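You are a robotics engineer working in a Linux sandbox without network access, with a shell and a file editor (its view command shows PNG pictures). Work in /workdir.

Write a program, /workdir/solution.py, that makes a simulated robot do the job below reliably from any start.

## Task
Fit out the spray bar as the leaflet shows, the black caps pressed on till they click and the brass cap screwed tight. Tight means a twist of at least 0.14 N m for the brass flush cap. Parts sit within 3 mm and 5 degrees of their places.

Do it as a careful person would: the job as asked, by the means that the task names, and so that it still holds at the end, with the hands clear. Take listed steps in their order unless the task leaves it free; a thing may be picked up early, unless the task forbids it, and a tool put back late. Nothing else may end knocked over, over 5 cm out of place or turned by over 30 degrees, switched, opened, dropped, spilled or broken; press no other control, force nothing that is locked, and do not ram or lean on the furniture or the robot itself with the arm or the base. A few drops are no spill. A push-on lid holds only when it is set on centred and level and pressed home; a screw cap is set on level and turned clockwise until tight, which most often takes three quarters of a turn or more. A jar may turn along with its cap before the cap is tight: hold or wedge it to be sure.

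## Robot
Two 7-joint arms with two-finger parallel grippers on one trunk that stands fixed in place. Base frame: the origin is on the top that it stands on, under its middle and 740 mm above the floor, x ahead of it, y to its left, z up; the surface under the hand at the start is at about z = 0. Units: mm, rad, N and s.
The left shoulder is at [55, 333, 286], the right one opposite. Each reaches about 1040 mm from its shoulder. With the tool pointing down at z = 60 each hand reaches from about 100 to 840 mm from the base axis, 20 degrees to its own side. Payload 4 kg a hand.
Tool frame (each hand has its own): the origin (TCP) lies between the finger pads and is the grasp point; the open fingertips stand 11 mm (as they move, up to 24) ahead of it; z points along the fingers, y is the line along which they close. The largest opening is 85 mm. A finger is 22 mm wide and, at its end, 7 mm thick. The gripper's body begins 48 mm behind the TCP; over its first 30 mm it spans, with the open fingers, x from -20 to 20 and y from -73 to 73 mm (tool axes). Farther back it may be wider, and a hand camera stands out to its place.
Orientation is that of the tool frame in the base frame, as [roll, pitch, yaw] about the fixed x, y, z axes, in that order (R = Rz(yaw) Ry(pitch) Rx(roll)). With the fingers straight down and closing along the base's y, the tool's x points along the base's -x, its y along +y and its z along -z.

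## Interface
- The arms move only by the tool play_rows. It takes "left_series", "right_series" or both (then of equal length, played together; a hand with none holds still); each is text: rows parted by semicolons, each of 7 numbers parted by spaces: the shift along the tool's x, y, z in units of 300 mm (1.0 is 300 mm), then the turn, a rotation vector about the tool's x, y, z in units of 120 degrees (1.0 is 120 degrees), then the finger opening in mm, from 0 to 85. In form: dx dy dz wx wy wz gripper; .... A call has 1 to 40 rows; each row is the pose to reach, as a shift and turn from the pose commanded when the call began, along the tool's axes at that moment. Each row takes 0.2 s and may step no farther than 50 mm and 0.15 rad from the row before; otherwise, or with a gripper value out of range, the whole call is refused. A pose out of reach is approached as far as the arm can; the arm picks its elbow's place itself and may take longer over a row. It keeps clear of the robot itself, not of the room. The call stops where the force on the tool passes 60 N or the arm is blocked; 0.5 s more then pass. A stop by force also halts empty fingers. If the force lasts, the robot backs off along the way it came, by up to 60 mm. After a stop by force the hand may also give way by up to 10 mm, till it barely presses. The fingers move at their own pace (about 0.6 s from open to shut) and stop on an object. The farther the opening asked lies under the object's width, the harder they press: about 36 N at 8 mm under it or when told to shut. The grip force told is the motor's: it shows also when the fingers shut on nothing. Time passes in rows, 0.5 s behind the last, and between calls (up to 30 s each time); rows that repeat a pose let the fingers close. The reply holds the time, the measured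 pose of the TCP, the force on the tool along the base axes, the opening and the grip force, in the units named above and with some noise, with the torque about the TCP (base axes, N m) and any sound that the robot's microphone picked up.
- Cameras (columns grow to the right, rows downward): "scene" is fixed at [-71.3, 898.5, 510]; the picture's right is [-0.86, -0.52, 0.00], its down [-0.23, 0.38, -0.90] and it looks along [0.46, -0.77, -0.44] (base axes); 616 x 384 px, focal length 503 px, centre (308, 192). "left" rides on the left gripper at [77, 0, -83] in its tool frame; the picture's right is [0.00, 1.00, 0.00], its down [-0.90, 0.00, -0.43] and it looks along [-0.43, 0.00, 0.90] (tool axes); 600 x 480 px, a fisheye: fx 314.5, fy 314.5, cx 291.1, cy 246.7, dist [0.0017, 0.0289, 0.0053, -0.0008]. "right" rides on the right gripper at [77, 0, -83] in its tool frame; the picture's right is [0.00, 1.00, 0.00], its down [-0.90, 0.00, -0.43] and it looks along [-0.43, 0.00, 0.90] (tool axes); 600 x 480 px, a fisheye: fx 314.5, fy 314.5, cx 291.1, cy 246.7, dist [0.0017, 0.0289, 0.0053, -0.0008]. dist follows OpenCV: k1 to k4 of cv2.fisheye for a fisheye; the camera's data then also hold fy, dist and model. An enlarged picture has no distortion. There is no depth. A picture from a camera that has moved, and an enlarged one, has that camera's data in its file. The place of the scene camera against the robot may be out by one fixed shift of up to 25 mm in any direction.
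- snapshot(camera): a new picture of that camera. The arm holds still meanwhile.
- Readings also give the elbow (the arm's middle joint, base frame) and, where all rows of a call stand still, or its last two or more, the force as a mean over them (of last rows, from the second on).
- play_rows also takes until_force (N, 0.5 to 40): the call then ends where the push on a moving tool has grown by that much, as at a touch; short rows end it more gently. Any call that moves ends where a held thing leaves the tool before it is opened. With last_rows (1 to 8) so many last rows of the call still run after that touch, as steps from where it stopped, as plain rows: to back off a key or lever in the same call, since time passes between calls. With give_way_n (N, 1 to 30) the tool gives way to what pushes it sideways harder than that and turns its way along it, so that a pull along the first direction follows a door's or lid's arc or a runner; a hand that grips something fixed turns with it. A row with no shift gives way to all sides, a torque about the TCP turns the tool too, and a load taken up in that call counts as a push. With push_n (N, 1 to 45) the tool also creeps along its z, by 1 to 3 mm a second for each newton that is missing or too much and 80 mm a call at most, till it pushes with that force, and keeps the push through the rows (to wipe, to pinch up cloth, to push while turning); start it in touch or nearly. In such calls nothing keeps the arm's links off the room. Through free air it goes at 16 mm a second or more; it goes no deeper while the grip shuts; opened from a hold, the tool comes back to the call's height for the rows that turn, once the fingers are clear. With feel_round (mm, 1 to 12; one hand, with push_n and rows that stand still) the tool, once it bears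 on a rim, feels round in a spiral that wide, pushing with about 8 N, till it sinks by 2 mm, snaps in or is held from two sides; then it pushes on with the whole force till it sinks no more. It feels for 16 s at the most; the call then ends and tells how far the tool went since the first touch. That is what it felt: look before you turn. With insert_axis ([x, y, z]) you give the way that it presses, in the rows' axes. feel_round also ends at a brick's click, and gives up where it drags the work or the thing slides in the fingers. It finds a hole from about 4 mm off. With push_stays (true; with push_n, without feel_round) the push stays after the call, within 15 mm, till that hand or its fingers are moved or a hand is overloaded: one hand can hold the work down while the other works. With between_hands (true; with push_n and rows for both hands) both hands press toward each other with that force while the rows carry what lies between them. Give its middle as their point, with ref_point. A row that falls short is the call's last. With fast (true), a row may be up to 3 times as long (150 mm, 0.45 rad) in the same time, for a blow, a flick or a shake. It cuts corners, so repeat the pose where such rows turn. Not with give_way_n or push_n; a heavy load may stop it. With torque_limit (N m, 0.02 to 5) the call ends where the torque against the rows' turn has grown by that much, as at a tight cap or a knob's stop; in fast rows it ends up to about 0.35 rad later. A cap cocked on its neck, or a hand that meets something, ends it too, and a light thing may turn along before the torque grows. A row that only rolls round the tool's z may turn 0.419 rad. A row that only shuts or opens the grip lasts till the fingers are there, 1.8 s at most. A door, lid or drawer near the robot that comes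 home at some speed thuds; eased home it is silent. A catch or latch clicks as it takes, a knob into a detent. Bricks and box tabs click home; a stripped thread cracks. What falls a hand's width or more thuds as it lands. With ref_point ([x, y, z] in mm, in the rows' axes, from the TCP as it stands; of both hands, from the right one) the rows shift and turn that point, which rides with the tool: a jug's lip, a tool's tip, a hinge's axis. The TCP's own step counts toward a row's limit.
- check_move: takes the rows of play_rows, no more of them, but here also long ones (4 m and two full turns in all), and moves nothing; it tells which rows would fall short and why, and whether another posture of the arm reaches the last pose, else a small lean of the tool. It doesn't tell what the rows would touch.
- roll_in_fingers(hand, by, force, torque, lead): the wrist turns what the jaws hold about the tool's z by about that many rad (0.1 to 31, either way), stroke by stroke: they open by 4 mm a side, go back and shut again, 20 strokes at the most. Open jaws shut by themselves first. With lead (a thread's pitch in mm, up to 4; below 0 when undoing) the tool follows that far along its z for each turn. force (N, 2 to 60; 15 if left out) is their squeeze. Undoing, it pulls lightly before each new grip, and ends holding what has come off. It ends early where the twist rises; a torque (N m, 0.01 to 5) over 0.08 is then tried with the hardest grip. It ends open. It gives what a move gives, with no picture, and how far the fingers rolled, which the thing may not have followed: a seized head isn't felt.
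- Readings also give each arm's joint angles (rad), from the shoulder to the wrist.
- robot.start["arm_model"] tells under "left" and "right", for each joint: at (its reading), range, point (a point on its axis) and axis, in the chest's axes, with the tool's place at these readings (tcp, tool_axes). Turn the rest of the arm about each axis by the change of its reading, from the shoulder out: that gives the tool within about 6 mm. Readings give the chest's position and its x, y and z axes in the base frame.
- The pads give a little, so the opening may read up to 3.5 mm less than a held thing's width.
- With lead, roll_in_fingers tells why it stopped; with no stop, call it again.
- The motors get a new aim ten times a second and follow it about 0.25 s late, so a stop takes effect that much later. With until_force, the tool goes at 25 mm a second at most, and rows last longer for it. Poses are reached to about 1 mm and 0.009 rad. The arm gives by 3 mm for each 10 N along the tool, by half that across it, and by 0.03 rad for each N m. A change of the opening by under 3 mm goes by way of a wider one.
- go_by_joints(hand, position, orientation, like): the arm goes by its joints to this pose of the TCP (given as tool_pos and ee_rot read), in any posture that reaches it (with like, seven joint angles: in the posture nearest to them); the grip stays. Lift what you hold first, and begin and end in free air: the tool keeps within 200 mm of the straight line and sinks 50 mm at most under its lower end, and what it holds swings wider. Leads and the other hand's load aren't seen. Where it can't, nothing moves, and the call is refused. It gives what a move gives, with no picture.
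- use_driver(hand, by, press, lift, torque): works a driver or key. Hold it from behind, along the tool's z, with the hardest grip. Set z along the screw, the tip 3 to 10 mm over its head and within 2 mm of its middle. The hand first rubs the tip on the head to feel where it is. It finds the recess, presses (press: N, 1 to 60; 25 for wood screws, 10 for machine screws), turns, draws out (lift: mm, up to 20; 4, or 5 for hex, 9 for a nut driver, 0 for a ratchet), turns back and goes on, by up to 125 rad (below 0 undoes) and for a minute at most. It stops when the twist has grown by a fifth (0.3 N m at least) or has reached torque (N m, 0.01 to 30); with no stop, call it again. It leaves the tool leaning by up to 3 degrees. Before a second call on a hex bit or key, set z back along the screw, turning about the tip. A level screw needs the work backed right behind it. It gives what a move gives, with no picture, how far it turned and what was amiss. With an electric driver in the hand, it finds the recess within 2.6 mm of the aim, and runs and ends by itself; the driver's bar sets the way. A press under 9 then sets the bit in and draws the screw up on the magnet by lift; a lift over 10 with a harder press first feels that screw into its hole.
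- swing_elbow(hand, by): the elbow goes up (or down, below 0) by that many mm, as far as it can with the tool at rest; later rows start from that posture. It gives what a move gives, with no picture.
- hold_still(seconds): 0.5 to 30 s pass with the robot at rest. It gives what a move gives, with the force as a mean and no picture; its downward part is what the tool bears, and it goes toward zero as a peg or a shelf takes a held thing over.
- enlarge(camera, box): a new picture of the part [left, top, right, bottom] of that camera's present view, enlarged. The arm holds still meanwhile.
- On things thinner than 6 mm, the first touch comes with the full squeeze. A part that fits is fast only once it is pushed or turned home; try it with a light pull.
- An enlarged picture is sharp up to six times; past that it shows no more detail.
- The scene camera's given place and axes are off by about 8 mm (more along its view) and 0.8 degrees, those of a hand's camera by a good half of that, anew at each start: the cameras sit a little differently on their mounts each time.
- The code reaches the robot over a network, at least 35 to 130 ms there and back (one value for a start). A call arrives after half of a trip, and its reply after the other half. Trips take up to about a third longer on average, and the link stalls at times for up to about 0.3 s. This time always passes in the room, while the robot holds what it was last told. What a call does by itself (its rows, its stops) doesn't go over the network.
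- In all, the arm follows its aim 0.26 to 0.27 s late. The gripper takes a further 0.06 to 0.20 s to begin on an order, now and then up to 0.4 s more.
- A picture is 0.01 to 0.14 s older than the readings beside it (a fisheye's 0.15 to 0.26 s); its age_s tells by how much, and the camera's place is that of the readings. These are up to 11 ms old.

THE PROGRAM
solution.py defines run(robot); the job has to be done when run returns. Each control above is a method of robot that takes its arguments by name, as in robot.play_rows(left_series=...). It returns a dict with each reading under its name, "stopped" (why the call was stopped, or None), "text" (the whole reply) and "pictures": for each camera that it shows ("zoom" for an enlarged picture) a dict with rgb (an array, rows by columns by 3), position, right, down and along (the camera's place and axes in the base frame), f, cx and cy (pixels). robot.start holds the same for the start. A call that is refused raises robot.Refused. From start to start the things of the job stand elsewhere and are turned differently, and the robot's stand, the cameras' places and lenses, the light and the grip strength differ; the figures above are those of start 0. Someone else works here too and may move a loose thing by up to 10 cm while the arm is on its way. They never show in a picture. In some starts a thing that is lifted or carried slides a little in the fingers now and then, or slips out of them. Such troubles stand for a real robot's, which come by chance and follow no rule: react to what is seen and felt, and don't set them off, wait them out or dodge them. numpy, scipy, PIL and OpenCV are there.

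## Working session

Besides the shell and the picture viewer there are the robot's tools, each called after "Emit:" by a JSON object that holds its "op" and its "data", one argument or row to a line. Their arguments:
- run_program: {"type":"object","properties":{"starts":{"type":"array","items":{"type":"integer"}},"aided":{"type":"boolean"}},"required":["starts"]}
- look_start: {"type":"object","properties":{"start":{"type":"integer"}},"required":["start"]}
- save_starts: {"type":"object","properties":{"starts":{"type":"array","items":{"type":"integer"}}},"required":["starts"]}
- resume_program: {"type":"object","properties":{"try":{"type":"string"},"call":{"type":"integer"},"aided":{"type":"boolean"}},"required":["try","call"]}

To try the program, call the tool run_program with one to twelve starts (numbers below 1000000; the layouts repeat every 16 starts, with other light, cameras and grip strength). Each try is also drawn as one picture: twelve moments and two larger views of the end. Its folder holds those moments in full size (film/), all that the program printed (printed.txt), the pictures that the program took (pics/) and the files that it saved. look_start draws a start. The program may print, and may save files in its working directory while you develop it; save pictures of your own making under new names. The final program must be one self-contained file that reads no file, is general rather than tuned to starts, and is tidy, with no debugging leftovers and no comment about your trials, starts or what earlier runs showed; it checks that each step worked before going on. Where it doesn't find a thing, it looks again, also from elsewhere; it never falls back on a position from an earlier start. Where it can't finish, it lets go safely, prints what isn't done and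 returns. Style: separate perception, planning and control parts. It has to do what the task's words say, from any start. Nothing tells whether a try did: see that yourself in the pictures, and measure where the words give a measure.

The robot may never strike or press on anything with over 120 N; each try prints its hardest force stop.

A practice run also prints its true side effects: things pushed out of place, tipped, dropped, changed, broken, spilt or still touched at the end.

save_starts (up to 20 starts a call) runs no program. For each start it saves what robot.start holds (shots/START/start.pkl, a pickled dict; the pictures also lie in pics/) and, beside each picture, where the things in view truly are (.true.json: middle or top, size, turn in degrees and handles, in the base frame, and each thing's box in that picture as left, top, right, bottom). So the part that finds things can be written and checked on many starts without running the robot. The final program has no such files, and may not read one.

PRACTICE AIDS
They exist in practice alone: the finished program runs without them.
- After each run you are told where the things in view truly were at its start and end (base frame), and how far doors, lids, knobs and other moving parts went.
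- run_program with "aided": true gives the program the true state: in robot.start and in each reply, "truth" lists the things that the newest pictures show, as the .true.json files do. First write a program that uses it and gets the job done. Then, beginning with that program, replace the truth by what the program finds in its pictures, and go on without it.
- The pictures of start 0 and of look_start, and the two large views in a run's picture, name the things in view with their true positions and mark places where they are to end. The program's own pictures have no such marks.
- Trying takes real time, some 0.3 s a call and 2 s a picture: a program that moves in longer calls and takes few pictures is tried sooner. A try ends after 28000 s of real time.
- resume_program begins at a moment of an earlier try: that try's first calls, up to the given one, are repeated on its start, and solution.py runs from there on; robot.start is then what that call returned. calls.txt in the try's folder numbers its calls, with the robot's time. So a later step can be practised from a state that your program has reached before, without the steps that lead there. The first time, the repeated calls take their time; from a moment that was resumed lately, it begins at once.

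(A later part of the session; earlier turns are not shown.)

```bash
cd /workdir; cat src/1_geometry.py; sed -n 1,130p src/2_perception.py
```

```text
"""Fits out the spray bar: strainers, nozzle tips, black quick caps and the brass flush cap.

The file has four parts: the geometry of the things, perception, planning and control.
Lengths are in mm and angles in rad, in the base frame unless a name says otherwise.
"""
import heapq
from collections import namedtuple
from functools import cached_property, lru_cache, partial
from itertools import islice, product

import cv2
import numpy as np
from scipy.ndimage import binary_fill_holes
from scipy.optimize import least_squares
from scipy.spatial import ConvexHull
from scipy.spatial.transform import Rotation

# ======================================================================================
# Geometry: the parts, the bar, the things around it and the hand
# ======================================================================================

UP = np.array([0.0, 0.0, 1.0])
SIDE = {"left": 1.0, "right": -1.0}


def unit(v):
    return v / (np.linalg.norm(v, axis=-1, keepdims=True) + 1e-12)


def wrap(angle):
    return (angle + np.pi) % (2 * np.pi) - np.pi


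def turn(vector):
    return Rotation.from_rotvec(vector).as_matrix()


def about_z(angle):
    c, s = np.cos(angle), np.sin(angle)
    return np.array([[c, -s, 0], [s, c, 0], [0, 0, 1]])


def level(angle):
    """The horizontal unit vector with this bearing."""
    return np.array([np.cos(angle), np.sin(angle), 0.0])


def bearing_of(vector):
    return np.arctan2(vector[1], vector[0])


def frame_along(axis):
    """A rotation whose z column is the axis."""
    x = unit(np.cross([0, 1, 0] if abs(axis[1]) < 0.9 else [1, 0, 0], axis))
    return np.column_stack([x, np.cross(axis, x), axis])


def lathe(profile, count=36):
    """Points on the circles (radius, height) about the z axis."""
    a = np.arange(count) * 2 * np.pi / count
    return np.vstack([np.c_[r * np.cos(a), r * np.sin(a), np.full(count, h)] for r, h in profile])


def corners(xs, ys, zs):
    return np.array([[x, y, z] for x in xs for y in ys for z in zs], float)


class Solid:
    """A convex body, grown by a margin. Its distance is never more than the true one."""

    def __init__(self, vertices, margin=0.0):
        self.vertices = np.asarray(vertices, float)
        self.planes = np.unique(ConvexHull(self.vertices).equations.round(6), axis=0) - [0, 0, 0, margin]
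        self.low, self.high = self.vertices.min(0) - margin, self.vertices.max(0) + margin

    def distance(self, points):
        return (points @ self.planes[:, :3].T + self.planes[:, 3]).max(1)


class Shape:
    """A turned part, with heights counted from the end that points down when it is fitted.

    pieces: convex profiles of (radius, height); the first `plain` ones lack the part's colour.
    bores: (radius, from, to). rims: circles that show as edges. bands: (radius, from, to) where
    the fingers should hold it; by spare_bands it can be turned over but not fitted.
    lying: the slope of its axis and the height of its middle when it lies on its side.
    """

    def __init__(self, pieces, bores, rims, bands, lying, plain=0, spare_bands=()):
        self.pieces = [lathe(p) for p in pieces]
        self.coloured = self.pieces[plain:]
        self.profile = np.array([point for p in pieces for point in p], float)
        self.radius, self.length = self.profile.max(0)
        self.bores, self.rims, self.lying = bores, rims, lying
        self.bands, self.spare_bands = bands, list(spare_bands)

    def contains(self, points):
        r, h = np.hypot(points[..., 0], points[..., 1]), points[..., 2]
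        inside = r < np.interp(h, self.profile[:, 1], self.profile[:, 0], left=0, right=0) - 0.2
        for radius, low, high in self.bores:
            inside &= ~((r < radius + 0.2) & (h >= low) & (h <= high))
        return inside


STRAINER = Shape(
    pieces=[[(5.0, 0), (6.1, 1.8), (6.1, 19.3)], [(9.6, 19.3), (9.75, 28.4), (9.4, 28.9)]], plain=1,
    bores=[(5.0, 10, 29), (6.0, 28.2, 29)], rims=[(9.6, 19.3), (9.6, 28.8), (6, 28.9), (5, 27.9), (5, 0)],
    bands=[(9.75, 20, 29)], spare_bands=[(6.1, 2, 17)], lying=(0.19, 8.9))
TIP = Shape(
    pieces=[[(3.7, 0), (4.7, 1.2), (4.7, 6.2)], [(9.6, 6.2), (9.75, 9.3)], [(6.35, 9.3), (6.35, 22), (5, 25.5)]],
    bores=[(1.75, 20, 26)], rims=[(9.6, 6.2), (9.75, 9.3), (5, 25.5), (1.75, 25.5), (3.7, 0)],
    bands=[(6.35, 11, 22), (9.75, 6.2, 9.3)], lying=(-0.26, 8.6))
QUICK_CAP = Shape(
    pieces=[[(14.6, 0), (15.1, 4), (15, 21), (13.4, 26)]],
    bores=[(11.2, 0, 23), (7, 23, 26)], rims=[(13.4, 26), (7, 26), (14.6, 0), (11.2, 0)],
    bands=[(15, 7, 22)], lying=(0.0, 15.0))
FLUSH_CAP = Shape(
    pieces=[[(13.1, 0), (13.4, 2), (13.4, 19.3), (12.1, 21)]],
    bores=[(8, 0, 17), (9, 0, 1)], rims=[(12.1, 21), (13.1, 0), (9, 0), (8, 1)],
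    bands=[(13.4, 5, 19.3)], lying=(0.0, 13.4))

SHAPES = {"strainer": STRAINER, "red tip": TIP, "blue tip": TIP, "yellow tip": TIP,
          "black cap": QUICK_CAP, "brass cap": FLUSH_CAP}

# The leaflet's steps: which part goes on which port, counted from the inlet.
STEPS = [
    {port: "strainer" for port in range(5)},
    dict(enumerate(["red tip", "blue tip", "yellow tip", "blue tip", "red tip"])),
    {port: "black cap" for port in range(5)},
    {5: "brass cap"},
]
FLUSH_PORT = 5
TIGHT_TWIST = 0.14

# Heights of a part's foot over the table: where it clears what it goes on to, where the close fit
# begins, where it can no longer fall off, when it has been set on, and when pressed or screwed home.
Seat = namedtuple("Seat", "clear entry caught rest home")
SEATS = {STRAINER: Seat(63.4, 63.4, 49.0, 44.3, 44.3), TIP: Seat(73.3, 73.3, 70.2, 67.0, 67.0),
         QUICK_CAP: Seat(92.6, 76.4, 57.8, 55.3, 54.0), FLUSH_CAP: Seat(66.0, 66.0, 61.5, 59.0, 54.0)}


class Part:
    """One part, given by the middle of its foot and the axis from there to its top."""

    def __init__(self, kind, foot, axis=UP):
        self.kind, self.shape = kind, SHAPES[kind]
        self.foot, self.axis = np.array(foot, float), unit(np.array(axis, float))

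    @property
    def middle(self):
        return self.foot + self.axis * self.shape.length / 2

    def place(self, local):
        return local @ frame_along(self.axis).T + self.foot

    def moved(self, rotation, shift):
        return Part(self.kind, rotation @ self.foot + shift, rotation @ self.axis)

    @cached_property
    def surface(self):
        return self.place(np.vstack(self.shape.pieces))

    def lowest(self):
        return self.surface[:, 2].min()

    @cached_property
    def solid(self):
        r = self.shape.radius
        return Solid(self.place(lathe([(r, 0), (r, self.shape.length)], 12)), 0.5)


def resting_poses(kind, spot, bearings):
    """The ways in which a part can rest on the table with its middle over the spot."""
    shape = SHAPES[kind]
    slope, height = shape.lying
    ways = [(UP, shape.length / 2), (-UP, shape.length / 2)]
    ways += [(level(a) * np.cos(slope) + UP * np.sin(slope), height) for a in bearings]
    return [Part(kind, np.r_[spot[:2], z] - axis * shape.length / 2, axis) for axis, z in ways]


class Bar:
    """The spray bar, given by its middle and the bearing from its inlet to its flush port."""

    PITCH, PORT_TOP = 46.0, 63.4
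    PORT_RIMS = [(10.5, -0.5), (10.0, 0), (7.5, 0), (6.5, -1)]

    def __init__(self, x, y, bearing):
        self.origin, self.bearing = np.array([x, y, 0.0]), bearing

    def place(self, local):
        return local @ about_z(self.bearing).T + self.origin

    def port(self, index, z=PORT_TOP):
        return self.place(np.array([(index - 2.5) * self.PITCH, 0, z]))

    def seated(self, kind, index):
        return Part(kind, self.port(index, SEATS[SHAPES[kind]].home))

    @cached_property
    def body(self):
        return Solid(self.place(corners((-138, 138), (-17, 17), (0, 48))))

    @cached_property
    def tube(self):
        return Solid(self.place(corners((-138, 138), (-17, 17), (16, 48))))

    @cached_property
    def inlet(self):
        return Solid(self.place(corners((-166, -138), (-11, 11), (20, 44))))

    @cached_property
    def feet(self):
        return [Solid(self.place(corners((x - 16, x + 16), (-41, 41), (0, 6)))) for x in (-80, 80)]

    @cached_property
    def ports(self):
        return [Solid(lathe([(14, 48), (14, 53), (10.5, 64)], 12) + self.port(k, 0)) for k in range(6)]


RACK_LENGTH, RACK_WIDTH, RACK_HEIGHTS = 248.0, 40.0, (14.0, 24.0)
LEAFLET_WIDTH, LEAFLET_DEPTH = 420.0, 195.0


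def rack_solid(x, y, bearing):
    box = corners((-RACK_LENGTH / 2, RACK_LENGTH / 2), (-RACK_WIDTH / 2, RACK_WIDTH / 2), (0, max(RACK_HEIGHTS)))
    return Solid(box @ about_z(bearing).T + [x, y, 0], 2.0)


def leaflet_solid(x, y, bearing):
    """The leaflet on its stand, from the middle of its front edge; it leans away along its own y."""
    section = [(-2, 0), (125, 268), (150, 268), (LEAFLET_DEPTH, 0)]
    wedge = np.array([[s * LEAFLET_WIDTH / 2, d, z] for s in (-1, 1) for d, z in section])
    return Solid(wedge @ about_z(bearing).T + [x, y, 0], 6.0)


def wall_solid(x, y, bearing):
    """The wall behind the table, from a point of the table's far edge."""
    return Solid(corners((-1500, 1500), (5, 400), (0, 1200)) @ about_z(bearing).T + [x, y, 0])


SHOULDERS = {hand: np.array([60.0, 330.0 * side, 286.0]) for hand, side in SIDE.items()}
MAST = [Solid(lathe([(48, 0), (48, 80)], 12)), Solid(corners((-105, 74), (-36, 36), (68, 108))),
        Solid(np.vstack([lathe([(26, 100)], 12), lathe([(38, 700)], 12) - [135, 0, 0]]))]
ROBOT_SOLIDS = MAST + [Solid(lathe([(radius, low), (radius, high)], 12) + shoulder * [1, 1, 0])
                       for shoulder in SHOULDERS.values() for radius, low, high in ((48, 0, 200), (62, 200, 350))]

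# The hand camera's place and axes (right, down, along) in the tool frame, as drawn.
CAMERA_PLACE = np.array([77.0, 0.0, -82.7])
CAMERA_AXES = np.array([[0, 1, 0], [-0.9028, 0, -0.43], [-0.43, 0, 0.9028]]).T
PAD_HALF_WIDTH, PAD_LENGTH = 11.0, 37.0


def fingertip(opening):
    """How far the fingertips stand ahead of the TCP; they swing on links of 57 mm."""
    return np.sqrt(57.0 ** 2 - (opening / 2 - 5.3) ** 2) - 32.7


def finger_blocks(opening):
    """Pads, finger backs and links of both fingers as sets of eight corners in the tool frame."""
    y, z = opening / 2, fingertip(opening)
    one = [corners((-11, 11), (y, y + 7.5), (z - PAD_LENGTH - 3, z)),
           np.vstack([corners((-8, 8), (y + 7, y + 14), (z - 6,)), corners((-8, 8), (y + 7, y + 17.5), (z - 14,))]),
           corners((-9, 9), (y + 7, y + 18), (z - 40, z - 14)),
           np.vstack([corners((-19, 19), (y - 1, y + 26), (z - 38,)), corners((-19, 19), (y - 4, y + 42), (z - 56,))]),
           np.vstack([corners((-20, 20), (y - 4, y + 42), (z - 56,)), corners((-20, 20), (5, 72), (-70,))])]
    return one + [block * [1, -1, 1] for block in one]


PALM = corners((-20, 20), (-70, 70), (-100, -48))
HAND_BLOCKS = [PALM, corners((-38, 38), (-42, 42), (-150, -75)), corners((40, 100), (-22, 22), (-135, -72)),
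               corners((-62, 78), (-44, 44), (-230, -120)), corners((-46, 46), (-46, 46), (-355, -230))]


# ======================================================================================
# Perception: cameras, colours, the bar, the things around it and the parts
# ======================================================================================

def ramp(values, zero, one):
    return np.clip((values - zero) / (one - zero), 0, 1).astype(np.float32)


# How much a pixel looks like a thing, from log red/green (a), log green/blue (b) and log
# brightness (l), each taken against the table's.
LOOKS = {
    "strainer": lambda a, b, l: ramp(a, -0.2, -0.5) * ramp(b, -0.3, -0.1),
    "red tip": lambda a, b, l: ramp(a, 0.25, 0.7),
    "blue tip": lambda a, b, l: ramp(0.55 * a + 0.84 * b, -0.45, -0.75),
    "yellow tip": lambda a, b, l: ramp(b, 0.25, 0.7) * ramp(a, -0.3, -0.1),
    "brass cap": lambda a, b, l: ramp(b, 0.15, 0.45) * ramp(a, -0.3, -0.1),
    "black cap": lambda a, b, l: ramp(np.hypot(a, b), 0.75, 0.55)
    * np.maximum(ramp(l, -0.15, -0.45) * ramp(b, -0.04, -0.16), 0.5 * ramp(l, -0.55, -0.95)),
    "white": lambda a, b, l: ramp(b, -0.08, -0.18) * ramp(l, -0.6, -0.3) * ramp(a, -0.4, -0.25),
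    "table": lambda a, b, l: ramp(np.hypot(a, b), 0.14, 0.08) * ramp(l, -1.0, -0.7),
}
YELLOW_BEYOND_BRASS = 0.83


def log_colours(rgb):
    r, g, b = cv2.split(np.log(cv2.GaussianBlur(rgb.astype(np.float32), (0, 0), 0.8) + 4))
    return np.dstack([r - g, g - b, g])


def sample(image, pixels, outside=0.0):
    """The image's values at pixels of shape (..., 2)."""
    flat = np.asarray(pixels, np.float32).reshape(-1, 2)
    grid = np.vstack([flat, np.zeros((-len(flat) % 512 or 512, 2), np.float32)]).reshape(-1, 512, 2)
    values = cv2.remap(image, grid, None, cv2.INTER_LINEAR, borderValue=(outside,) * 4)
    return values.reshape(-1, *image.shape[2:])[:len(flat)].reshape(*np.shape(pixels)[:-1], *image.shape[2:])


class Camera:
    """What is learnt about a hand camera: how it sits on its mount and how it sees the table."""

    def __init__(self, picture):
        self.lens = {key: picture[key] for key in ("f", "fy", "cx", "cy", "dist", "model") if key in picture}
        self.size = np.array(picture["rgb"].shape[1::-1])
        self.mount = np.zeros(6)
        self.table_tints = []

    def learn_table(self, rgb):
        """Takes the warmest of the common colours in a wide picture from above for the table's."""
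        colours = log_colours(rgb)[:len(rgb) // 2:4, ::4].reshape(-1, 3)
        tints = colours[colours[:, 2] > np.percentile(colours[:, 2], 15), :2]
        trials = tints[::len(tints) // 150]
        shares = (np.linalg.norm(tints - trials[:, None], axis=2) < 0.04).mean(1)
        tint = trials[np.argmax(trials.sum(1) + 10 * np.minimum(shares, 0.12))]
        for _ in range(4):
            tint = np.median(tints[np.linalg.norm(tints - tint, axis=1) < 0.07], axis=0)
        self.table_tints.append(tint)

    def sight(self, position, rotation):
        """The geometry of the wide picture that it would take from this pose of the tool."""
        right, down, along = (rotation @ CAMERA_AXES).T
        return Sight(dict(self.lens, position=position + rotation @ CAMERA_PLACE,
                          right=right, down=down, along=along), self.mount)


class Sight:
    """The geometry of one picture, corrected for how the camera sits on its mount."""

    def __init__(self, picture, mount):
        u, _, vt = np.linalg.svd(np.column_stack([picture[k] for k in ("right", "down", "along")]))
        self.given_axes, self.given_place = u @ vt, np.array(picture["position"], float)
        self.focal = np.array([picture["f"], picture.get("fy", picture["f"])])
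        self.centre = np.array([picture["cx"], picture["cy"]]) - 0.5
        self.dist = np.array(picture["dist"]) if picture.get("model") == "fisheye" else None
        self.tool_rotation = self.given_axes @ CAMERA_AXES.T
        self.tool_position = self.given_place - self.tool_rotation @ CAMERA_PLACE
        self.remount(mount)

    def remount(self, mount):
        self.place = self.given_place + self.given_axes @ mount[:3]
        self.axes = self.given_axes @ turn(mount[3:])

    def _bend(self, angle):
        return 1 + sum(k * angle ** (2 * i + 2) for i, k in enumerate(self.dist))

    def project(self, points):
        q = (points - self.place) @ self.axes
        if self.dist is None:
            return self.centre + self.focal * q[..., :2] / np.maximum(q[..., 2:], 1.0)
        r = np.linalg.norm(q[..., :2], axis=-1, keepdims=True) + 1e-9
        angle = np.minimum(np.arctan2(r, q[..., 2:]), 1.6)
        return self.centre + self.focal * q[..., :2] * angle * self._bend(angle) / r

    def rays(self, pixels):
        q = (pixels - self.centre) / self.focal
        if self.dist is None:
            return unit(np.concatenate([q, np.ones_like(q[..., :1])], -1)) @ self.axes.T
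        angle = bent = np.linalg.norm(q, axis=-1, keepdims=True) + 1e-12
        for _ in range(10):
            angle = bent / self._bend(angle)
        return np.concatenate([q * np.sin(angle) / bent, np.cos(angle)], -1) @ self.axes.T

    def on_plane(self, pixels, z):
        rays = self.rays(pixels)
        return self.place + rays * (z - self.place[2]) / np.minimum(rays[..., 2:], -1e-3)

    def scale(self, point):
        """Pixels per mm at the point."""
        return self.focal[0] / np.linalg.norm(point - self.place)

    def in_tool(self, points):
        return (points - self.tool_position) @ self.tool_rotation


class View(Sight):
    """A picture from a hand camera, with its hand's opening and the other hand's blocks."""

    def __init__(self, picture, camera, opening, other_hand=()):
        super().__init__(picture, camera.mount)
        self.rgb, self.camera, self.opening, self.other_hand = picture["rgb"], camera, opening, list(other_hand)
        self.size = np.array(self.rgb.shape[1::-1])
        self.tone = np.log(cv2.GaussianBlur(self.rgb.astype(np.float32), (0, 0), 0.7) + 14)
        colours = log_colours(self.rgb)
        tint = np.median(camera.table_tints, axis=0)
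        on_table = np.linalg.norm(colours[..., :2] - tint, axis=2) < 0.1
        brightness = np.percentile(colours[on_table, 2] if on_table.mean() > 0.1 else colours[..., 2], 70)
        self.colours = colours - np.r_[tint, brightness].astype(np.float32)
        self._looks = {}
```

```bash
cd /workdir; sed -n 1,400p src/4_control.py
```

```text
# ======================================================================================
# Control: the arms and the job
# ======================================================================================

class Trouble(Exception):
    """An attempt went wrong in a way that a fresh look may mend."""


class GiveUp(Exception):
    """The job can't be taken further."""


WIDE_OPEN, HOLD_TOLERANCE = 85.0, 3.0
AXIAL_STIFFNESS = 3.3
AIMED_TWIST, SURE_TWIST = 1.75 * TIGHT_TWIST, 1.3 * TIGHT_TWIST
TWISTING_STEP, TORQUE_NOISE = 0.012, 0.025
ELBOW_UP = [0, 0.3, 0, 1.5, 0, 1.3, 1.57]


def has_clicked(reply):
    return any(sound in (reply.get("heard") or "") for sound in ("snap", "click"))


class Arm:
    """One arm with its gripper and camera. `held` is the part in its fingers, in the tool frame."""

    def __init__(self, robot, hand, readings):
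        self.robot, self.hand, self.readings = robot, hand, readings
        self.camera = Camera(robot.start["pictures"][hand])
        self.other = None
        self.grip, self.held, self.held_width, self.held_excess = WIDE_OPEN, None, 0.0, 0.0
        self.offset = np.zeros(3)
        self.snags = []

    def read(self, name):
        return np.array(self.readings[f"{self.hand}_{name}"], float)

    @property
    def pose(self):
        """The tool's pose, in the same terms as the pictures of its camera."""
        return Pose.of(self.read("tool_pos") + self.offset, Rotation.from_euler("xyz", self.read("ee_rot")).as_matrix())

    @property
    def width(self):
        return float(self.read("grip_width"))

    def has_hold(self):
        return self.held is not None and abs(self.width - self.held_width) < HOLD_TOLERANCE

    def outline(self):
        pose = self.pose
        return [block @ pose.rotation.T + pose.position for block in finger_blocks(self.width) + HAND_BLOCKS]

    def series(self, poses):
        """The poses as rows; a turn that passes half a circle is carried on the same way round."""
        start, rows, spin = self.pose, [], np.zeros(3)
        for pose in poses:
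            shift = (pose.position - start.position) @ start.rotation
            short = Rotation.from_matrix(start.rotation.T @ pose.rotation).as_rotvec()
            spin = min(short, short - 2 * np.pi * unit(short), key=lambda v: np.linalg.norm(v - spin))
            rows.append(" ".join(f"{value:.6f}" for value in (*shift / 300, *spin / np.radians(120), self.grip)))
        return {f"{self.hand}_series": "; ".join(rows)}

    def play(self, poses, **options):
        """Plays the poses as rows and returns the last reply."""
        while True:
            start = self.pose
            count = next((i for i, pose in enumerate(poses[:40]) if start.angle_to(pose) > 2.9), 40)
            try:
                reply = self.robot.play_rows(**self.series(poses[:count]), **options)
            except self.robot.Refused as refusal:
                raise Trouble(f"a move was refused: {refusal}") from refusal
            self.readings.update(reply)
            poses = poses[count:]
            if self.held is not None and not self.has_hold():
                raise Trouble(f"the {self.held.kind} slipped out of the fingers")
            if reply["stopped"] or not poses:
                return reply

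    def move(self, way, **options):
        """Follows the way to its end, or raises Trouble. After a bump, the hand backs off and notes the place."""
        start = self.pose
        reply = self.play(way + way[-1:], **options)
        pose, tolerance = self.pose, 6 + 0.015 * np.linalg.norm(way[-1].position - start.position)
        if np.linalg.norm(pose.position - way[-1].position) <= tolerance and pose.angle_to(way[-1]) <= 0.04:
            return
        if reply["stopped"] and "until_force" not in options:
            path = [start] + way
            reached = int(np.argmin([remoteness(pose, step) for step in path]))
            self.snags.append(path[min(reached + 1, len(way))])
            self.play(line(pose, path[max(reached - 2, 0)], 20))
        raise Trouble(f"the {self.hand} hand did not get there: {reply['stopped'] or 'out of reach'}")

    def head_for(self, goal):
        """Goes straight to a pose in free air, turning the way that the last joint allows."""
        self.play(line(self.pose, goal, whole_turn=wound_yaw(self.hand, goal) - self.wound_yaw()))

    def line_up(self, goal):
        """Goes to a near pose and corrects until the tool stands closely over it."""
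        for _ in range(3):
            reply = self.play(line(self.pose, goal, 5), until_force=5)
            if reply["stopped"] or np.linalg.norm((self.pose.position - goal.position)[:2]) < 0.45:
                return

    def rise(self, by, direction=UP):
        goal = self.pose.shifted(direction * by)
        reply = self.play(line(self.pose, goal, 25))
        if reply["stopped"] or np.linalg.norm(self.pose.position - goal.position) > 15:
            raise Trouble(f"the {self.hand} hand did not come up: {reply['stopped'] or 'out of reach'}")

    def is_held_down(self):
        """Whether what the fingers hold withstands a light pull."""
        return bool(self.play(line(self.pose, self.pose.raised(8), 2), until_force=8)["stopped"])

    def twist_up_to(self, aim):
        """Turns clockwise, seen from above: slowly until the twist grows, then in small held steps until
        it reaches the aim or proves to be slack. Returns the most twist that was measured for sure."""
        self.play(rolled(self.pose, 0.7, 0.02), torque_limit=aim / 2)
        twists, borne = [], 0.0
        for count in range(50):
            self.play(rolled(self.pose, TWISTING_STEP, TWISTING_STEP)[1:] * 3)
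            twists.append(self.read("wrist_torque")[2])
            borne = max(borne, sum(twists[-4:]) / 4, twists[-1] - 3 * TORQUE_NOISE)
            if borne >= aim or (count >= 8 and borne < aim / 4):
                break
        return borne

        self.grip = min(opening, WIDE_OPEN)
        self.play([self.pose])

    def let_go(self, opening):
        self.held = None
        self.set_grip(opening)

    def reaches(self, poses):
        """Whether the poses keep off known snags and the robot finds that it can pass through them."""
        if any(remoteness(pose, snag) < 25 for pose in poses for snag in self.snags):
            return False
        every = -(-len(poses) // 40)
        try:
            return "fall short" not in self.robot.check_move(**self.series(poses[::-every][::-1]))["text"]
        except self.robot.Refused:
            return False

    def is_contorted(self):
        joints = self.read("joint angles")
        askew = joints[0] + SIDE[self.hand] * posture(self.hand, self.pose).bearing
        return max(abs(askew), abs(joints[2]), abs(joints[4])) > 1.5

    def raise_elbow(self):
        if abs(self.read("joint angles")[2]) > 0.7:
            self.readings.update(self.robot.swing_elbow(hand=self.hand, by=200))

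    def wound_yaw(self):
        """The tool's yaw, with the whole turns that the last joint tells."""
        near = posture(self.hand, self.pose).bearing + SIDE[self.hand] * (np.pi - self.read("joint angles")[6])
        return near + wrap(self.pose.yaw - near)

    def go_by_joints(self, pose):
        angles = Rotation.from_matrix(pose.rotation).as_euler("xyz")
        self.readings.update(self.robot.go_by_joints(
            hand=self.hand, position=pose.position.tolist(), orientation=angles.tolist(), like=ELBOW_UP))

    def _view(self, picture):
        view = View(picture, self.camera, self.width, self.other.outline())
        self.offset = view.tool_position - self.read("tool_pos")
        return view

    def look_around(self, reply=None):
        """A wide picture: a new one, or the one in a reply that is at hand."""
        picture = (reply or self.robot.snapshot(camera=self.hand))["pictures"][self.hand]
        if len(self.camera.table_tints) < 4:
            self.camera.learn_table(picture["rgb"])
        return self._view(picture)

    def look_at(self, point, radius):
        """An enlarged picture of the space within the radius of the point."""
        pose = self.pose
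        sight = self.camera.sight(pose.position, pose.rotation)
        half = np.clip(radius * sight.scale(point), 50, 200)
        centre = np.clip(sight.project(point), half, self.camera.size - half)
        box = [int(value) for value in (*(centre - half), *(centre + half))]
        return self._view(self.robot.enlarge(camera=self.hand, box=box)["pictures"]["zoom"])


Task = namedtuple("Task", "arm grasp placing")


class Job:
    """Works through the leaflet, checking each step before the next."""

    SPARE_ATTEMPTS, MOST_SETBACKS, MOST_SEARCHES, MOST_STROKES = 20, 3, 4, 24

    def __init__(self, robot):
        self.robot, readings = robot, dict(robot.start)
        self.arms = {hand: Arm(robot, hand, readings) for hand in SIDE}
        self.arms["left"].other, self.arms["right"].other = self.arms["right"], self.arms["left"]
        self.scene = Scene()
        self.active = None
        self.surveys, self.searches = 0, 0
        self.setbacks, self.failed_grasps = [], []
        self.twist = 0.0

    def run(self):
        self.persist(self.get_ready)
        views = self.persist(self.look_for_bar)
        for arm in (self.active, self.active.other):
            self.persist(self.calibrate, arm)
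        self.scene.survey(views)
        for step in STEPS[:-1]:
            self.do_step(step)
        self.persist(self.fit_flush_cap)

    def persist(self, action, *arguments, attempts=4):
        for _ in range(attempts):
            try:
                return action(*arguments)
            except Trouble as trouble:
                self.recover(trouble)
        raise GiveUp(f"{action.__name__} failed {attempts} times")

    def unfinished(self):
        missing = [f"{kind} on port {port + 1}" for step in STEPS for port, kind in self.open_ports(step).items()]
        return missing + ([] if self.twist >= TIGHT_TWIST else ["tightening the brass cap"])

    # ---- Getting about ----

    def get_ready(self):
        """Finds the leaflet and the wall, if need be by turning the hands on the spot. Then lifts
        both hands over everything and brings them home, the outer one first."""
        arms = sorted(self.arms.values(), key=lambda arm: -SIDE[arm.hand] * arm.pose.position[1])
        views = [arm.look_around(self.robot.start) for arm in arms]
        self.scene.find_tall_things(views)
        for yaw, arm in product((np.pi / 2, np.pi), arms):
            if self.scene.leaflet is None:
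                arm.head_for(Pose(arm.pose.position, SIDE[arm.hand] * yaw).at_height(CRUISING_HEIGHT))
                views.append(arm.look_around())
                self.scene.find_tall_things(views)
        for arm in arms:
            arm.play(line(arm.pose, arm.pose.at_height(CRUISING_HEIGHT)))
            arm.head_for(home(arm.hand, self.scene.wall))
            self.straighten(arm)

    def use(self, arm):
        """Sends the other arm home, so that only one is over the table."""
        if self.active is not None and self.active is not arm:
            self.park(self.active)
        self.active = arm
        return arm

    def park(self, arm):
        """Brings the hand home; a contorted arm gets there without turning its last joint."""
        goal = home(arm.hand, self.scene.wall)
        arm.raise_elbow()
        if arm.is_contorted():
            swung = posture(arm.hand, goal).bearing - posture(arm.hand, arm.pose).bearing
            self.travel(arm, Pose(goal.position, arm.pose.yaw + swung))
            self.straighten(arm)
        self.travel(arm, goal)
        self.straighten(arm)

    def straighten(self, arm):
        """Brings the elbow of an arm that is at home up again, if it has strayed."""
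        if arm.is_contorted():
            try:
                arm.go_by_joints(home(arm.hand, self.scene.wall))
            except self.robot.Refused as refusal:
                print(f"The {arm.hand} elbow stays where it is: {refusal}")

    def find_way(self, arm, goal, beyond=(), routes=()):
        """A clear way to the goal that the robot confirms along with the poses beyond it, or None."""
        points = tool_skin(arm.held_width if arm.held is not None else max(arm.width, arm.grip), arm.held)
        for way in islice(ways(arm.hand, arm.pose, goal, points, self.scene.solids(), routes), 4):
            if arm.reaches(way + list(beyond)):
                return way
        return None

    def travel(self, arm, goal):
        way = self.find_way(arm, goal)
        if way is None:
            raise Trouble(f"no clear way for the {arm.hand} hand")
        arm.move(way)

    def travel_to_any(self, arm, goals, most=6):
        for goal in islice(goals, most):
            way = self.find_way(arm, goal)
            if way is not None:
                arm.move(way)
                return True
        return False

    def recover(self, trouble):
        """Frees the hand after a failed attempt and looks at what is under it."""
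        print(f"Trying again: {trouble}")
        arm = self.active
        if arm is None:
            return
        try:
            self.free(arm)
            if arm.pose.position[2] < 230:
                arm.play(line(arm.pose, arm.pose.at_height(230), 25))
            if arm.is_contorted():
                self.park(arm)
            if arm.hand in self.scene.bars:
                self.scene.update_parts(arm.look_around())
        except Trouble as further:
            print(f"While recovering: {further}")

    def free(self, arm):
        """Lifts the hand off the work and puts down what it holds, unless that is stuck fast."""
        if arm.has_hold() and arm.pose.position[2] < 150:
            if arm.play(line(arm.pose, arm.pose.at_height(150), 5), until_force=15)["stopped"]:
                arm.held = None
        if arm.has_hold():
            self.put_down(arm)
        arm.let_go(max(arm.width + 6, 24))
        if arm.pose.position[2] < 150:
            arm.play(line(arm.pose, arm.pose.at_height(150), 25))

    # ---- Looking ----

    def look_over_table(self):
        """Wide pictures of the whole table from both hands."""
        views = []
        round_, self.surveys = self.surveys, self.surveys + 1
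        for arm in sorted(self.arms.values(), key=lambda arm: arm is not self.active):
            self.use(arm).grip = WIDE_OPEN
            for pose in survey_poses(arm.hand, round_, self.scene.wall):
                if self.travel_to_any(arm, [pose, pose.shifted([30, 0, 0])]):
                    views.append(arm.look_around())
        if not views:
            raise Trouble("no view of the table")
        return views

    def look_for_bar(self):
        views = self.look_over_table()
        self.scene.find_tall_things(views)
        self.scene.bar = find_bar(views)
        if self.scene.bar is None:
            raise Trouble("the bar was not seen")
        return views

    def survey(self):
        self.scene.survey(self.look_over_table())

    def calibrate(self, arm):
        """Finds how the arm's camera sits and where the ports are for this arm."""
        self.use(arm).grip = WIDE_OPEN
        views, bar = [], self.scene.bar
        for point, height, over, yaws in calibration_sights(bar):
            if self.travel_to_any(arm, viewpoints(arm.hand, point, arm.pose, self.scene.solids(), height, over, yaws)):
                views.append(arm.look_at(point, 155 if height > 100 else 110))
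        if len(views) < 4:
            raise Trouble("too few views of the bar")
        if not self.scene.bars:
            bar = orient_bar(views, calibrate(views, bar, range(1, FLUSH_PORT))[1])
            if bar is None:
                raise Trouble("the ends of the bar can't be told apart")
        mount, bar, misfit = calibrate(views, bar, range(FLUSH_PORT))
        if misfit > 0.8:
            raise Trouble("the views of the bar disagree")
        arm.camera.mount, self.scene.bar, self.scene.bars[arm.hand] = mount, bar, bar

    def examine(self, part, arm):
        """Goes over the part and locates it closely. Returns it with the picture."""
        scene = self.scene
        # From straight above, a black cap's glossy sides mirror the table.
        over = -10 if part.shape is QUICK_CAP else 70
        for arm in (arm, arm.other):
            self.use(arm).grip = 50.0
            if self.travel_to_any(arm, viewpoints(arm.hand, part.middle, arm.pose, scene.solids(), 140, over)):
                break
        else:
            raise Trouble(f"no view of a {part.kind}")
        wide = arm.look_around()
        if scene.furniture_has_moved(wide):
            self.survey()
            return None, None
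        scene.update_parts(wide)
        near = [p for p in scene.loose if p.kind in lookalikes(part.kind) and apart(p, part) < 40]
        if not near:
            raise Trouble(f"a {part.kind} is no longer where it was")
        part = min(near, key=lambda p: apart(p, part))
        view = arm.look_at(part.middle, 40)
        fit = locate([view], lookalikes(part.kind), part.middle, scene.floors(part))
        if fit.quality < PLAIN_FIT - 0.15:
            scene.dismiss(part)
            raise Trouble(f"what looked like a {part.kind} is none")
        scene.replace(part, fit.part, 1.0)
        return fit.part, view

    # ---- One step of the leaflet ----

    def open_ports(self, step):
        return {port: kind for port, kind in step.items() if all(p.kind != kind for p in self.scene.fitted[port])}

    def do_step(self, step):
```

```bash
cd /workdir; sed -n 400,730p src/4_control.py
```

```text
    def do_step(self, step):
        attempts = 2 * len(step) + self.SPARE_ATTEMPTS
        while self.open_ports(step):
            attempts -= 1
            if attempts < 0:
                raise GiveUp("too many attempts failed")
            try:
                self.fit_next(self.open_ports(step))
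                if not self.open_ports(step) and FLUSH_PORT not in step:
                    self.inspect()
            except Trouble as trouble:
                self.recover(trouble)

    def choose(self, kinds):
        """The part to take next, or None: best one on the active hand's side that has given no trouble."""
        def troubles(part):
            return sum(apart(part, other) < 20 for other in self.setbacks)

        def cost(part):
            switch = hand_for(part.middle, self.active.hand) != self.active.hand
            off_bar = np.linalg.norm(part.middle - self.scene.bar.origin)
            return 2 * troubles(part) + switch + 4 * (part.kind not in kinds) + off_bar / 1000

        def worth_a_look(part):
            doubtful = self.scene.loose[part] > 1.0 and any(kind in kinds for kind in lookalikes(part.kind))
            return (part.kind in kinds or doubtful) and troubles(part) < self.MOST_SETBACKS

        return min(filter(worth_a_look, self.scene.loose), key=cost, default=None)

    def fit_next(self, open_ports):
        self.active.raise_elbow()
        if self.active.is_contorted():
            self.park(self.active)
        part = self.choose(set(open_ports.values()))
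        if part is None:
            self.search(open_ports)
            return
        self.setbacks.append(part)
        part, view = self.examine(part, self.arms[hand_for(part.middle, self.active.hand)])
        ports = [port for port, kind in open_ports.items() if part is not None and kind == part.kind]
        if not ports:
            return
        port = self.scene.port_under(part)
        if port in ports and part.shape is not QUICK_CAP:
            del self.scene.loose[part]
            self.book(self.active, part.kind, port)
            return
        arm, grasp, placing = self.pick(part, view, ports)
        if port in ports and arm.is_held_down():
            self.leave(arm, port)
        else:
            arm.rise(CARRYING_HEIGHT / np.sqrt(grasp.way_out[2]), grasp.way_out)
            if placing.port is None:
                if is_square(arm.held):
                    self.check_held(arm)
                self.put_down(arm, ports)
            else:
                self.place(arm, ports)
        self.setbacks.pop()

    def search(self, open_ports):
        """Looks for missing parts: all over the table, then on the ports, where one may have dropped in."""
        self.searches += 1
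        if self.searches > self.MOST_SEARCHES:
            raise GiveUp(f"no {' or '.join(sorted(set(open_ports.values())))} was found")
        self.setbacks, self.failed_grasps = [], []
        for arm in self.arms.values():
            arm.snags.clear()
        self.survey()
        arm = self.active
        for port, kind in open_ports.items():
            part = self.scene.bars[arm.hand].seated(kind, port)
            if self.choose({kind}) is None and \
                    self.travel_to_any(arm, viewpoints(arm.hand, part.middle, arm.pose, self.scene.solids(), 70, 0)):
                fit = fit_on_port(arm.look_at(part.middle, 32), part)
                if fit.quality > PLAIN_FIT:
                    self.scene.loose[fit.part] = 1.0

    def plan(self, part, ports):
        """An arm, a grasp and a placing for the part, and the way to it. If it can't go on to a
        port from where it lies, the task is to put it down in a better way first."""
        poses_now, failed = {hand: arm.pose for hand, arm in self.arms.items()}, list(self.failed_grasps)
        for grasp, placing in tasks(part, poses_now, self.active.hand, self.scene, ports, failed):
            arm = self.use(self.arms[grasp.hand])
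            arm.grip = grasp.opening
            lifted = backed_off(grasp, 80)
            onward = arc(arm.hand, lifted, placing.pose.raised(70)) + [placing.pose]
            way = self.find_way(arm, backed_off(grasp, OVER_GRASP), [grasp.pose] * 3 + [lifted] + onward)
            if way is not None:
                return Task(arm, grasp, placing), way
            failed.append(grasp)
        raise Trouble(f"no way to take a {part.kind}")

    def approach(self, part, view, ports):
        """Brings a hand over the part and has a last look at it. Returns the task and the part."""
        for _ in range(3):
            task, way = self.plan(part, ports)
            self.failed_grasps.append(task.grasp)
            task.arm.move(way)
            close = task.arm.look_at(part.middle, 32)
            views = [view, close] if view.camera is close.camera else [close]
            fit = locate(views, [part.kind], part.middle, self.scene.floors(part))
            if fit.quality < PLAIN_FIT - 0.15:
                raise Trouble(f"the {part.kind} is not under the hand")
            self.scene.replace(part, fit.part, 1.0)
            if np.linalg.norm(fit.part.middle - part.middle) < 4 and fit.part.axis @ part.axis > np.cos(0.2):
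                return task, fit.part
            self.failed_grasps.pop()
            part = fit.part
        raise Trouble(f"the {part.kind} could not be located")

    def pick(self, part, view, ports):
        """Grips the part and finds how it sits in the fingers. A grasp counts as failed until it holds."""
        task, part = self.approach(part, view, ports)
        arm, grasp, square = task.arm, task.grasp, is_square(task.grasp.held)
        pose = grasp_on(grasp, part)
        above = pose.shifted(grasp.way_out * (OVER_GRASP - 6))
        arm.move(line(arm.pose, above) + line(above, pose, 5), until_force=5)
        arm.set_grip(0.0)
        if abs(arm.width - grasp.width) > HOLD_TOLERANCE if square else arm.width < 8:
            arm.set_grip(grasp.opening)
            raise Trouble(f"the fingers missed the {part.kind}")
        self.failed_grasps.pop()
        del self.scene.loose[part]
        arm.held, arm.held_width = arm.pose.to_tool(part), grasp.width if square else arm.width
        if square:
            view = arm.look_at(part.middle, 28)
            part, arm.held_excess = gauge_held_part(view, arm.pose.to_room(centred(arm.pose.to_tool(part))))
            arm.held = centred(arm.pose.to_tool(part))
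        return task

    def check_held(self, arm):
        """Looks at the held part. Tells whether it has swung in the fingers."""
        view = arm.look_at(arm.pose.to_room(arm.held).middle, 28)
        expected = arm.pose.to_room(arm.held)
        part = follow_held_part(view, expected, arm.held_excess)
        if part is None:
            raise Trouble(f"the {expected.kind} does not sit in the fingers as it should")
        arm.held = centred(arm.pose.to_tool(part))
        return part.axis @ expected.axis < np.cos(0.12)

    def put_down(self, arm, ports=()):
        """Puts the held part down on a free place, from where it can be taken to one of the ports."""
        for laying in islice(layings(arm.hand, arm.held, arm.held_width, arm.pose, self.scene, ports), 6):
            way = self.find_way(arm, laying.pose.raised(OVER_GRASP + 15), [laying.pose])
            if way is not None:
                arm.move(way)
                arm.play(line(arm.pose, laying.pose.raised(-1), 4), until_force=4)
                part = arm.pose.to_room(arm.held)
                arm.let_go(arm.held_width + 12)
                self.scene.loose[part] = 5.0
                arm.rise(60)
                return
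        raise Trouble(f"no place to put the {arm.held.kind} down")

    def place(self, arm, ports):
        """Carries the held part to one of the ports and seats it."""
        placing = self.carry(arm, ports)
        clicked = self.seat(arm, placing)
        if arm.held.shape is QUICK_CAP and not clicked:
            self.press_home(arm)
        self.leave(arm, placing.port)

    def leave(self, arm, port):
        """Lets go of a part that has been seated, and checks it."""
        part = self.book(arm, arm.held.kind, port)
        arm.let_go(arm.held_width + 9)
        arm.rise(50)
        self.check_port(arm, port, arm.look_at(part.middle, 32))

    def book(self, arm, kind, port):
        self.scene.fitted[port].append(self.scene.bars[arm.hand].seated(kind, port))
        self.searches = 0
        return self.scene.fitted[port][-1]

    def carry(self, arm, ports):
        """Brings the held part upright over a port, with its place in the fingers known."""
        for _ in range(4):
            for placing in islice(placings(arm.hand, arm.held, arm.held_width, arm.pose, self.scene, ports), 8):
                goal = over_entry(placing.pose, arm.held)
                way = self.find_way(arm, goal, [placing.pose], low_routes(arm.pose, goal, arm.held, self.scene.bar))
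                if way is not None:
                    break
            else:
                raise Trouble(f"no way to bring the {arm.held.kind} on to a port")
            arm.move(way)
            if not self.check_held(arm):
                return placing
        raise Trouble(f"the {arm.held.kind} keeps swinging in the fingers")

    def seat(self, arm, placing):
        """Lowers the held part on to its seat, feeling for it where it catches. Tells whether it clicked."""
        seat, bar = SEATS[arm.held.shape], self.scene.bars[arm.hand]

        def aim(z):
            return Pose.putting(arm.held.foot, bar.port(placing.port, z), placing.pose.yaw, swing(arm.held))

        def height():
            return arm.pose.to_room(arm.held).foot[2]

        def lower(start):
            return arm.play(line(arm.pose, start, 3) + line(start, start.raised(seat.rest - 2 - height()), 3), until_force=9)

        def feel():
            down = (-UP @ arm.pose.rotation).round(4).tolist()
            return arm.play([arm.pose] * 2, push_n=9, feel_round=3, insert_axis=down)

        for _ in range(3):
            arm.line_up(aim(seat.entry + 2.5))
            for action in (lambda: lower(aim(height())), feel, lambda: lower(arm.pose), feel):
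                reply = action()
                if height() < catching_height(arm.held, arm.held_width):
                    return has_clicked(reply)
            arm.rise(seat.clear + OVER_ENTRY - height())
            self.check_held(arm)
        raise Trouble(f"the {arm.held.kind} would not go on to port {placing.port + 1}")

    @staticmethod
    def press_home(arm):
        """Presses the held cap down till it clicks, or till it withstands a light pull."""
        for push in (22, 30, 38):
            reply = arm.play(line(arm.pose, arm.pose.raised(-push / AXIAL_STIFFNESS), 2), until_force=push)
            if has_clicked(reply):
                return
            pulled = arm.pose.raised(max(arm.read("force")[2], 0) / AXIAL_STIFFNESS + 2)
            arm.play(line(arm.pose, pulled, 1) + [pulled] * 2)
            if arm.read("force")[2] < -3:
                return
        raise Trouble("the black cap did not click")

    def check_port(self, arm, port, view, highest=None):
        """Checks the top part on a port, with a second look before it is given up as loose."""
        part = self.scene.bars[arm.hand].seated(self.scene.fitted[port][-1].kind, port)
        highest = highest or SEATS[part.shape].rest
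        fit = fit_on_port(view, part)
        yaws = arm.pose.yaw + np.radians([-70, 70, -110, 110, 180])
        if not is_seated(fit, highest) and \
                self.travel_to_any(arm, viewpoints(arm.hand, part.middle, arm.pose, self.scene.solids(), 70, 0, yaws)):
            fit = fit_on_port(arm.look_at(part.middle, 32), part)
        if not is_seated(fit, highest):
            self.scene.fitted[port].pop()
            if fit.quality > 0.1:
                self.scene.loose[fit.part] = 1.0
            raise Trouble(f"the {part.kind} does not sit on port {port + 1}")

    def inspect(self):
        """Looks once more at all the parts of a step."""
        arm = self.active
        for ports in ((3, 4), (0, 1, 2)):
            point = self.scene.bar.port(np.mean(ports), 75)
            if not self.travel_to_any(arm, viewpoints(arm.hand, point, arm.pose, self.scene.solids(), 80, 10)):
                raise Trouble("no view of the bar")
            view = arm.look_at(point, 70)
            for port in ports:
                self.check_port(arm, port, view)

    # ---- The brass cap ----

    def fit_flush_cap(self):
        """Sets the brass cap on, screws it tight and sees that it has gone right down."""
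        self.do_step(STEPS[-1])
        arm, start = self.reach_flush_cap()
        twist = self.screw(arm, start)
        arm.rise(50)
        cap = self.scene.fitted[FLUSH_PORT][-1]
        self.check_port(arm, FLUSH_PORT, arm.look_at(cap.middle, 32), SEATS[FLUSH_CAP].home)
        if twist < SURE_TWIST:
            raise Trouble("the brass cap did not come tight")
        self.twist = twist

    def reach_flush_cap(self):
        """Brings open fingers round the brass cap. Returns the arm and the pose at which a stroke starts."""
        for arm in (self.active, self.active.other):
            for start in screwing_poses(arm.hand, self.scene):
                self.use(arm).grip = SCREWING_OPENING
                way = self.find_way(arm, start.raised(40), [start] + line(start, Pose(start.position, start.yaw - STROKE)))
                if way is not None:
                    arm.move(way)
                    arm.move(line(arm.pose, start, 5), until_force=5)
                    return arm, start
        raise Trouble("no way to turn the brass cap")

    def screw(self, arm, start):
        """Runs the cap down with a light grip and, where that meets resistance or has long met none,
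        goes on slowly with the hardest. Returns the twist that the cap has borne."""
        firmly, twist = False, 0.0
        for stroke in range(self.MOST_STROKES):
            arm.set_grip(0.0 if firmly else 2 * FLUSH_CAP.radius - 5)
            if abs(arm.width - 2 * FLUSH_CAP.radius) > HOLD_TOLERANCE:
                self.scene.fitted[FLUSH_PORT].clear()
                raise Trouble("the brass cap is not between the fingers")
            if firmly:
                twist, firmly = arm.twist_up_to(AIMED_TWIST), False
            else:
                reply = arm.play(rolled(arm.pose.raised(-0.7), STROKE, 0.25), torque_limit=0.08)
                firmly = bool(reply["stopped"]) or stroke > self.MOST_STROKES / 2
            arm.set_grip(SCREWING_OPENING)
            if twist >= SURE_TWIST:
                break
            arm.move(rolled(arm.pose.at_height(start.position[2]), wrap(arm.pose.yaw - start.yaw), 0.4))
        return twist

    def withdraw(self):
        """Leaves both hands empty and clear of the work."""
        arm = self.active
        if arm is not None:
            try:
                self.free(arm)
                self.park(arm)
            except (Trouble, self.robot.Refused) as trouble:
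                print(f"While withdrawing: {trouble}")


def run(robot):
    job = Job(robot)
    try:
        job.run()
    except (GiveUp, Trouble, robot.Refused) as reason:
        print(f"Stopping: {reason}.")
    job.withdraw()
    missing = job.unfinished()
    if missing:
        print("Not done: " + ", ".join(missing) + ".")
    else:
        print(f"The spray bar is fitted out; the brass cap took a twist of {job.twist:.2f} N m.")
```

```bash
cd /workdir; sed -n 280,305p src/2_perception.py; echo ...; sed -n 392,408p src/2_perception.py; echo ...; sed -n 712,726p src/2_perception.py; echo ...; sed -n 805,814p src/2_perception.py; echo ...; sed -n 384,392p src/3_planning.py; echo ...; sed -n 590,604p src/3_planning.py; cat dev/sub.py; cat dev/short.sh
```

```text
                    ((-14, -2, 2, 20, 0.6), (2, 14, 0, 20, -0.6), (40, 80, 5, 40, -0.4))]
    pose, score = Plan.best_match(Plan.standing_out(views, 2), patches, np.radians(np.arange(-180, 1, 2)))
    return pose if score > 0.58 else None


def find_far_edge(views, leaflet):
    """The pose of the table's edge behind the leaflet; that of the leaflet's back if it is not seen."""
    plan = Plan.standing_out(views, 0)
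    strip = corners(np.r_[-900:-220:6, 226:901:6], (3, 7, 12), (0,))

    def contrast(pose):
        beyond, before = (Plan.read(plan, strip * [1, side, 0] @ about_z(pose[2]).T + pose * [1, 1, 0]) for side in (1, -1))
        return np.mean(np.clip(beyond, 0, 1) * np.clip(-before, 0, 1) - np.clip(-beyond, 0, 1))

    def behind(depth, skew):
        return leaflet + depth * level(leaflet[2] + np.pi / 2) + [0, 0, skew]

    best = max((behind(depth, skew) for depth in range(180, 330, 3) for skew in np.arange(-0.2, 0.2, 0.008)), key=contrast)
    return best if contrast(best) > 0.04 else behind(LEAFLET_DEPTH, 0)


def find_table(views, far_edge):
    """The table top as a solid: the rectangle of its colour that lies before the far edge."""
    plan = Plan.standing_out(views, 0)
    along, depth = np.arange(-1400, 1401, Plan.CELL), np.arange(0, -1000, -Plan.CELL)

...
    middle = sample(view.tone[..., 1], view.project(lathe([(1, -3), (3, -3)], 12) + bar.port(port)))
    ring = sample(view.tone[..., 1], view.project(lathe([(8.7, 0)], 24) + bar.port(port)))
    scale = view.scale(bar.port(port))
    return np.median(ring) - np.median(middle) + port_scores(view, bar.port(port), shift_grid(scale, scale / 4)).max()


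def orient_bar(views, bar):
    """The bar with its inlet and its flush port told apart in calibrated views, or None if they don't show it."""
    first, last = ([port_likeness(view, bar, port) for view in views if ports_in_view(view, bar, [port])] for port in (0, 5))
    if not first or not last or abs(np.mean(first) - np.mean(last)) < 0.7:
        return None
    return Bar(*bar.origin[:2], bar.bearing + np.pi * (np.mean(last) > np.mean(first)))


def calibrate(views, bar, ports):
    """The camera's mount, the bar as this arm finds it, and the usual misfit in mm."""
    spread = np.array([4, 4, 10, 0.01, 0.01, 0.01])
...
    """The fit of the part near the spot: found in the last view, made exact with all of them."""
    best = likeliest([fit_resting_part(views[-1], kind, spot, floor) for kind in kinds for floor in floors])
    return Fit(two_view_fit(views, best.part, floors), best.quality)


def sight_held_part(view, expected):
    """The part between the pads as it appears, and the ray to it; None if it can't be made out."""
    fit = fit_held_part(view, expected)
    if fit.quality < PLAIN_FIT - 0.1:
        return None, None
    axis = expected.axis if fit.part.axis @ expected.axis > np.cos(0.06) else fit.part.axis
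    return Part(expected.kind, fit.part.middle - axis * expected.shape.length / 2, axis), unit(fit.part.middle - view.place)


def gauge_held_part(view, expected):
...

    def floors(self, part):
        """The heights of the surfaces on which a part that was seen about there may rest."""
        tops = [(rack_solid(*pose), z) for pose in self.racks for z in RACK_HEIGHTS]
        tops += [(solid, solid.high[2]) for solid in [self.bar.body] + self.bar.feet]
        tops += [(solid, z) for solid in self.bar.ports for z in (SEATS[part.shape].rest, SEATS[part.shape].entry)]
        return [0.0] + [z for solid, z in tops if solid.distance(np.array([[*part.middle[:2], solid.low[2] + 3]]))[0] < 3]

    def port_under(self, part):
        """The port on which the part has been set, or None."""
...


def skew_grips(part):
    """Yields the like for pinches across the corners of a lying part, which serve only to get it out of a tight spot."""
    body = part.surface
    for skew in np.radians(np.r_[20:161:10, 200:341:10]) if abs(part.axis[2]) < 0.5 else ():
        yaw = bearing_of(part.axis) + skew
        closing = level(yaw + np.pi / 2)
        ends = body[[(body @ closing).argmin(), (body @ closing).argmax()]]
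...
    return max(poses, key=lambda pose: clearance(hand, pose, tool_skin(85), wall, 60))


def survey_poses(hand, round_, wall):
    """High poses whose wide pictures cover this hand's half of the table; each round has others."""
    x, shift, turned = [(380, 0, 0.0), (270, 110, 0.5), (480, 50, -0.4)][round_ % 3]
    side, poses = SIDE[hand], []
    for y in (500, 260, 20):
        options = [Pose([x + forward, side * (y + shift), 340], side * (np.pi / 2 + turned)) for forward in (0, 50, -100)]
        poses += [pose for pose in options
                  if slack(hand, pose) > 0.2 and clearance(hand, pose, tool_skin(85), wall, 50) >= 50][:1]
    return poses


def viewpoints(hand, point, now, solids, height, over, yaws=None):
def sub(f,a,b,n=1):
    f='/workdir/src/'+{'g':'1_geometry','p':'2_perception','l':'3_planning','c':'4_control'}[f]+'.py'
    s=open(f).read(); assert s.count(a)>=1,(f,a); assert n==0 or s.count(a)==n,(f,a,s.count(a)); open(f,'w').write(s.replace(a,b))
def between(f,a,z,b):
    """replace from the start of a up to (not including) z"""
    f='/workdir/src/'+{'g':'1_geometry','p':'2_perception','l':'3_planning','c':'4_control'}[f]+'.py'
    s=open(f).read(); assert s.count(a)==1,(a,s.count(a)); i=s.index(a); j=s.index(z,i) if z else len(s); open(f,'w').write(s[:i]+b+s[j:])
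#!/bin/bash
# compact view of a run's log
sed -E "s/ q \[[^]]*\]//; s/ T \[[^]]*\]//; s/np.float64//g; s/array//g" /workdir/runs/$1/log.txt | grep -v '   snapshot\|   enlarge'
```

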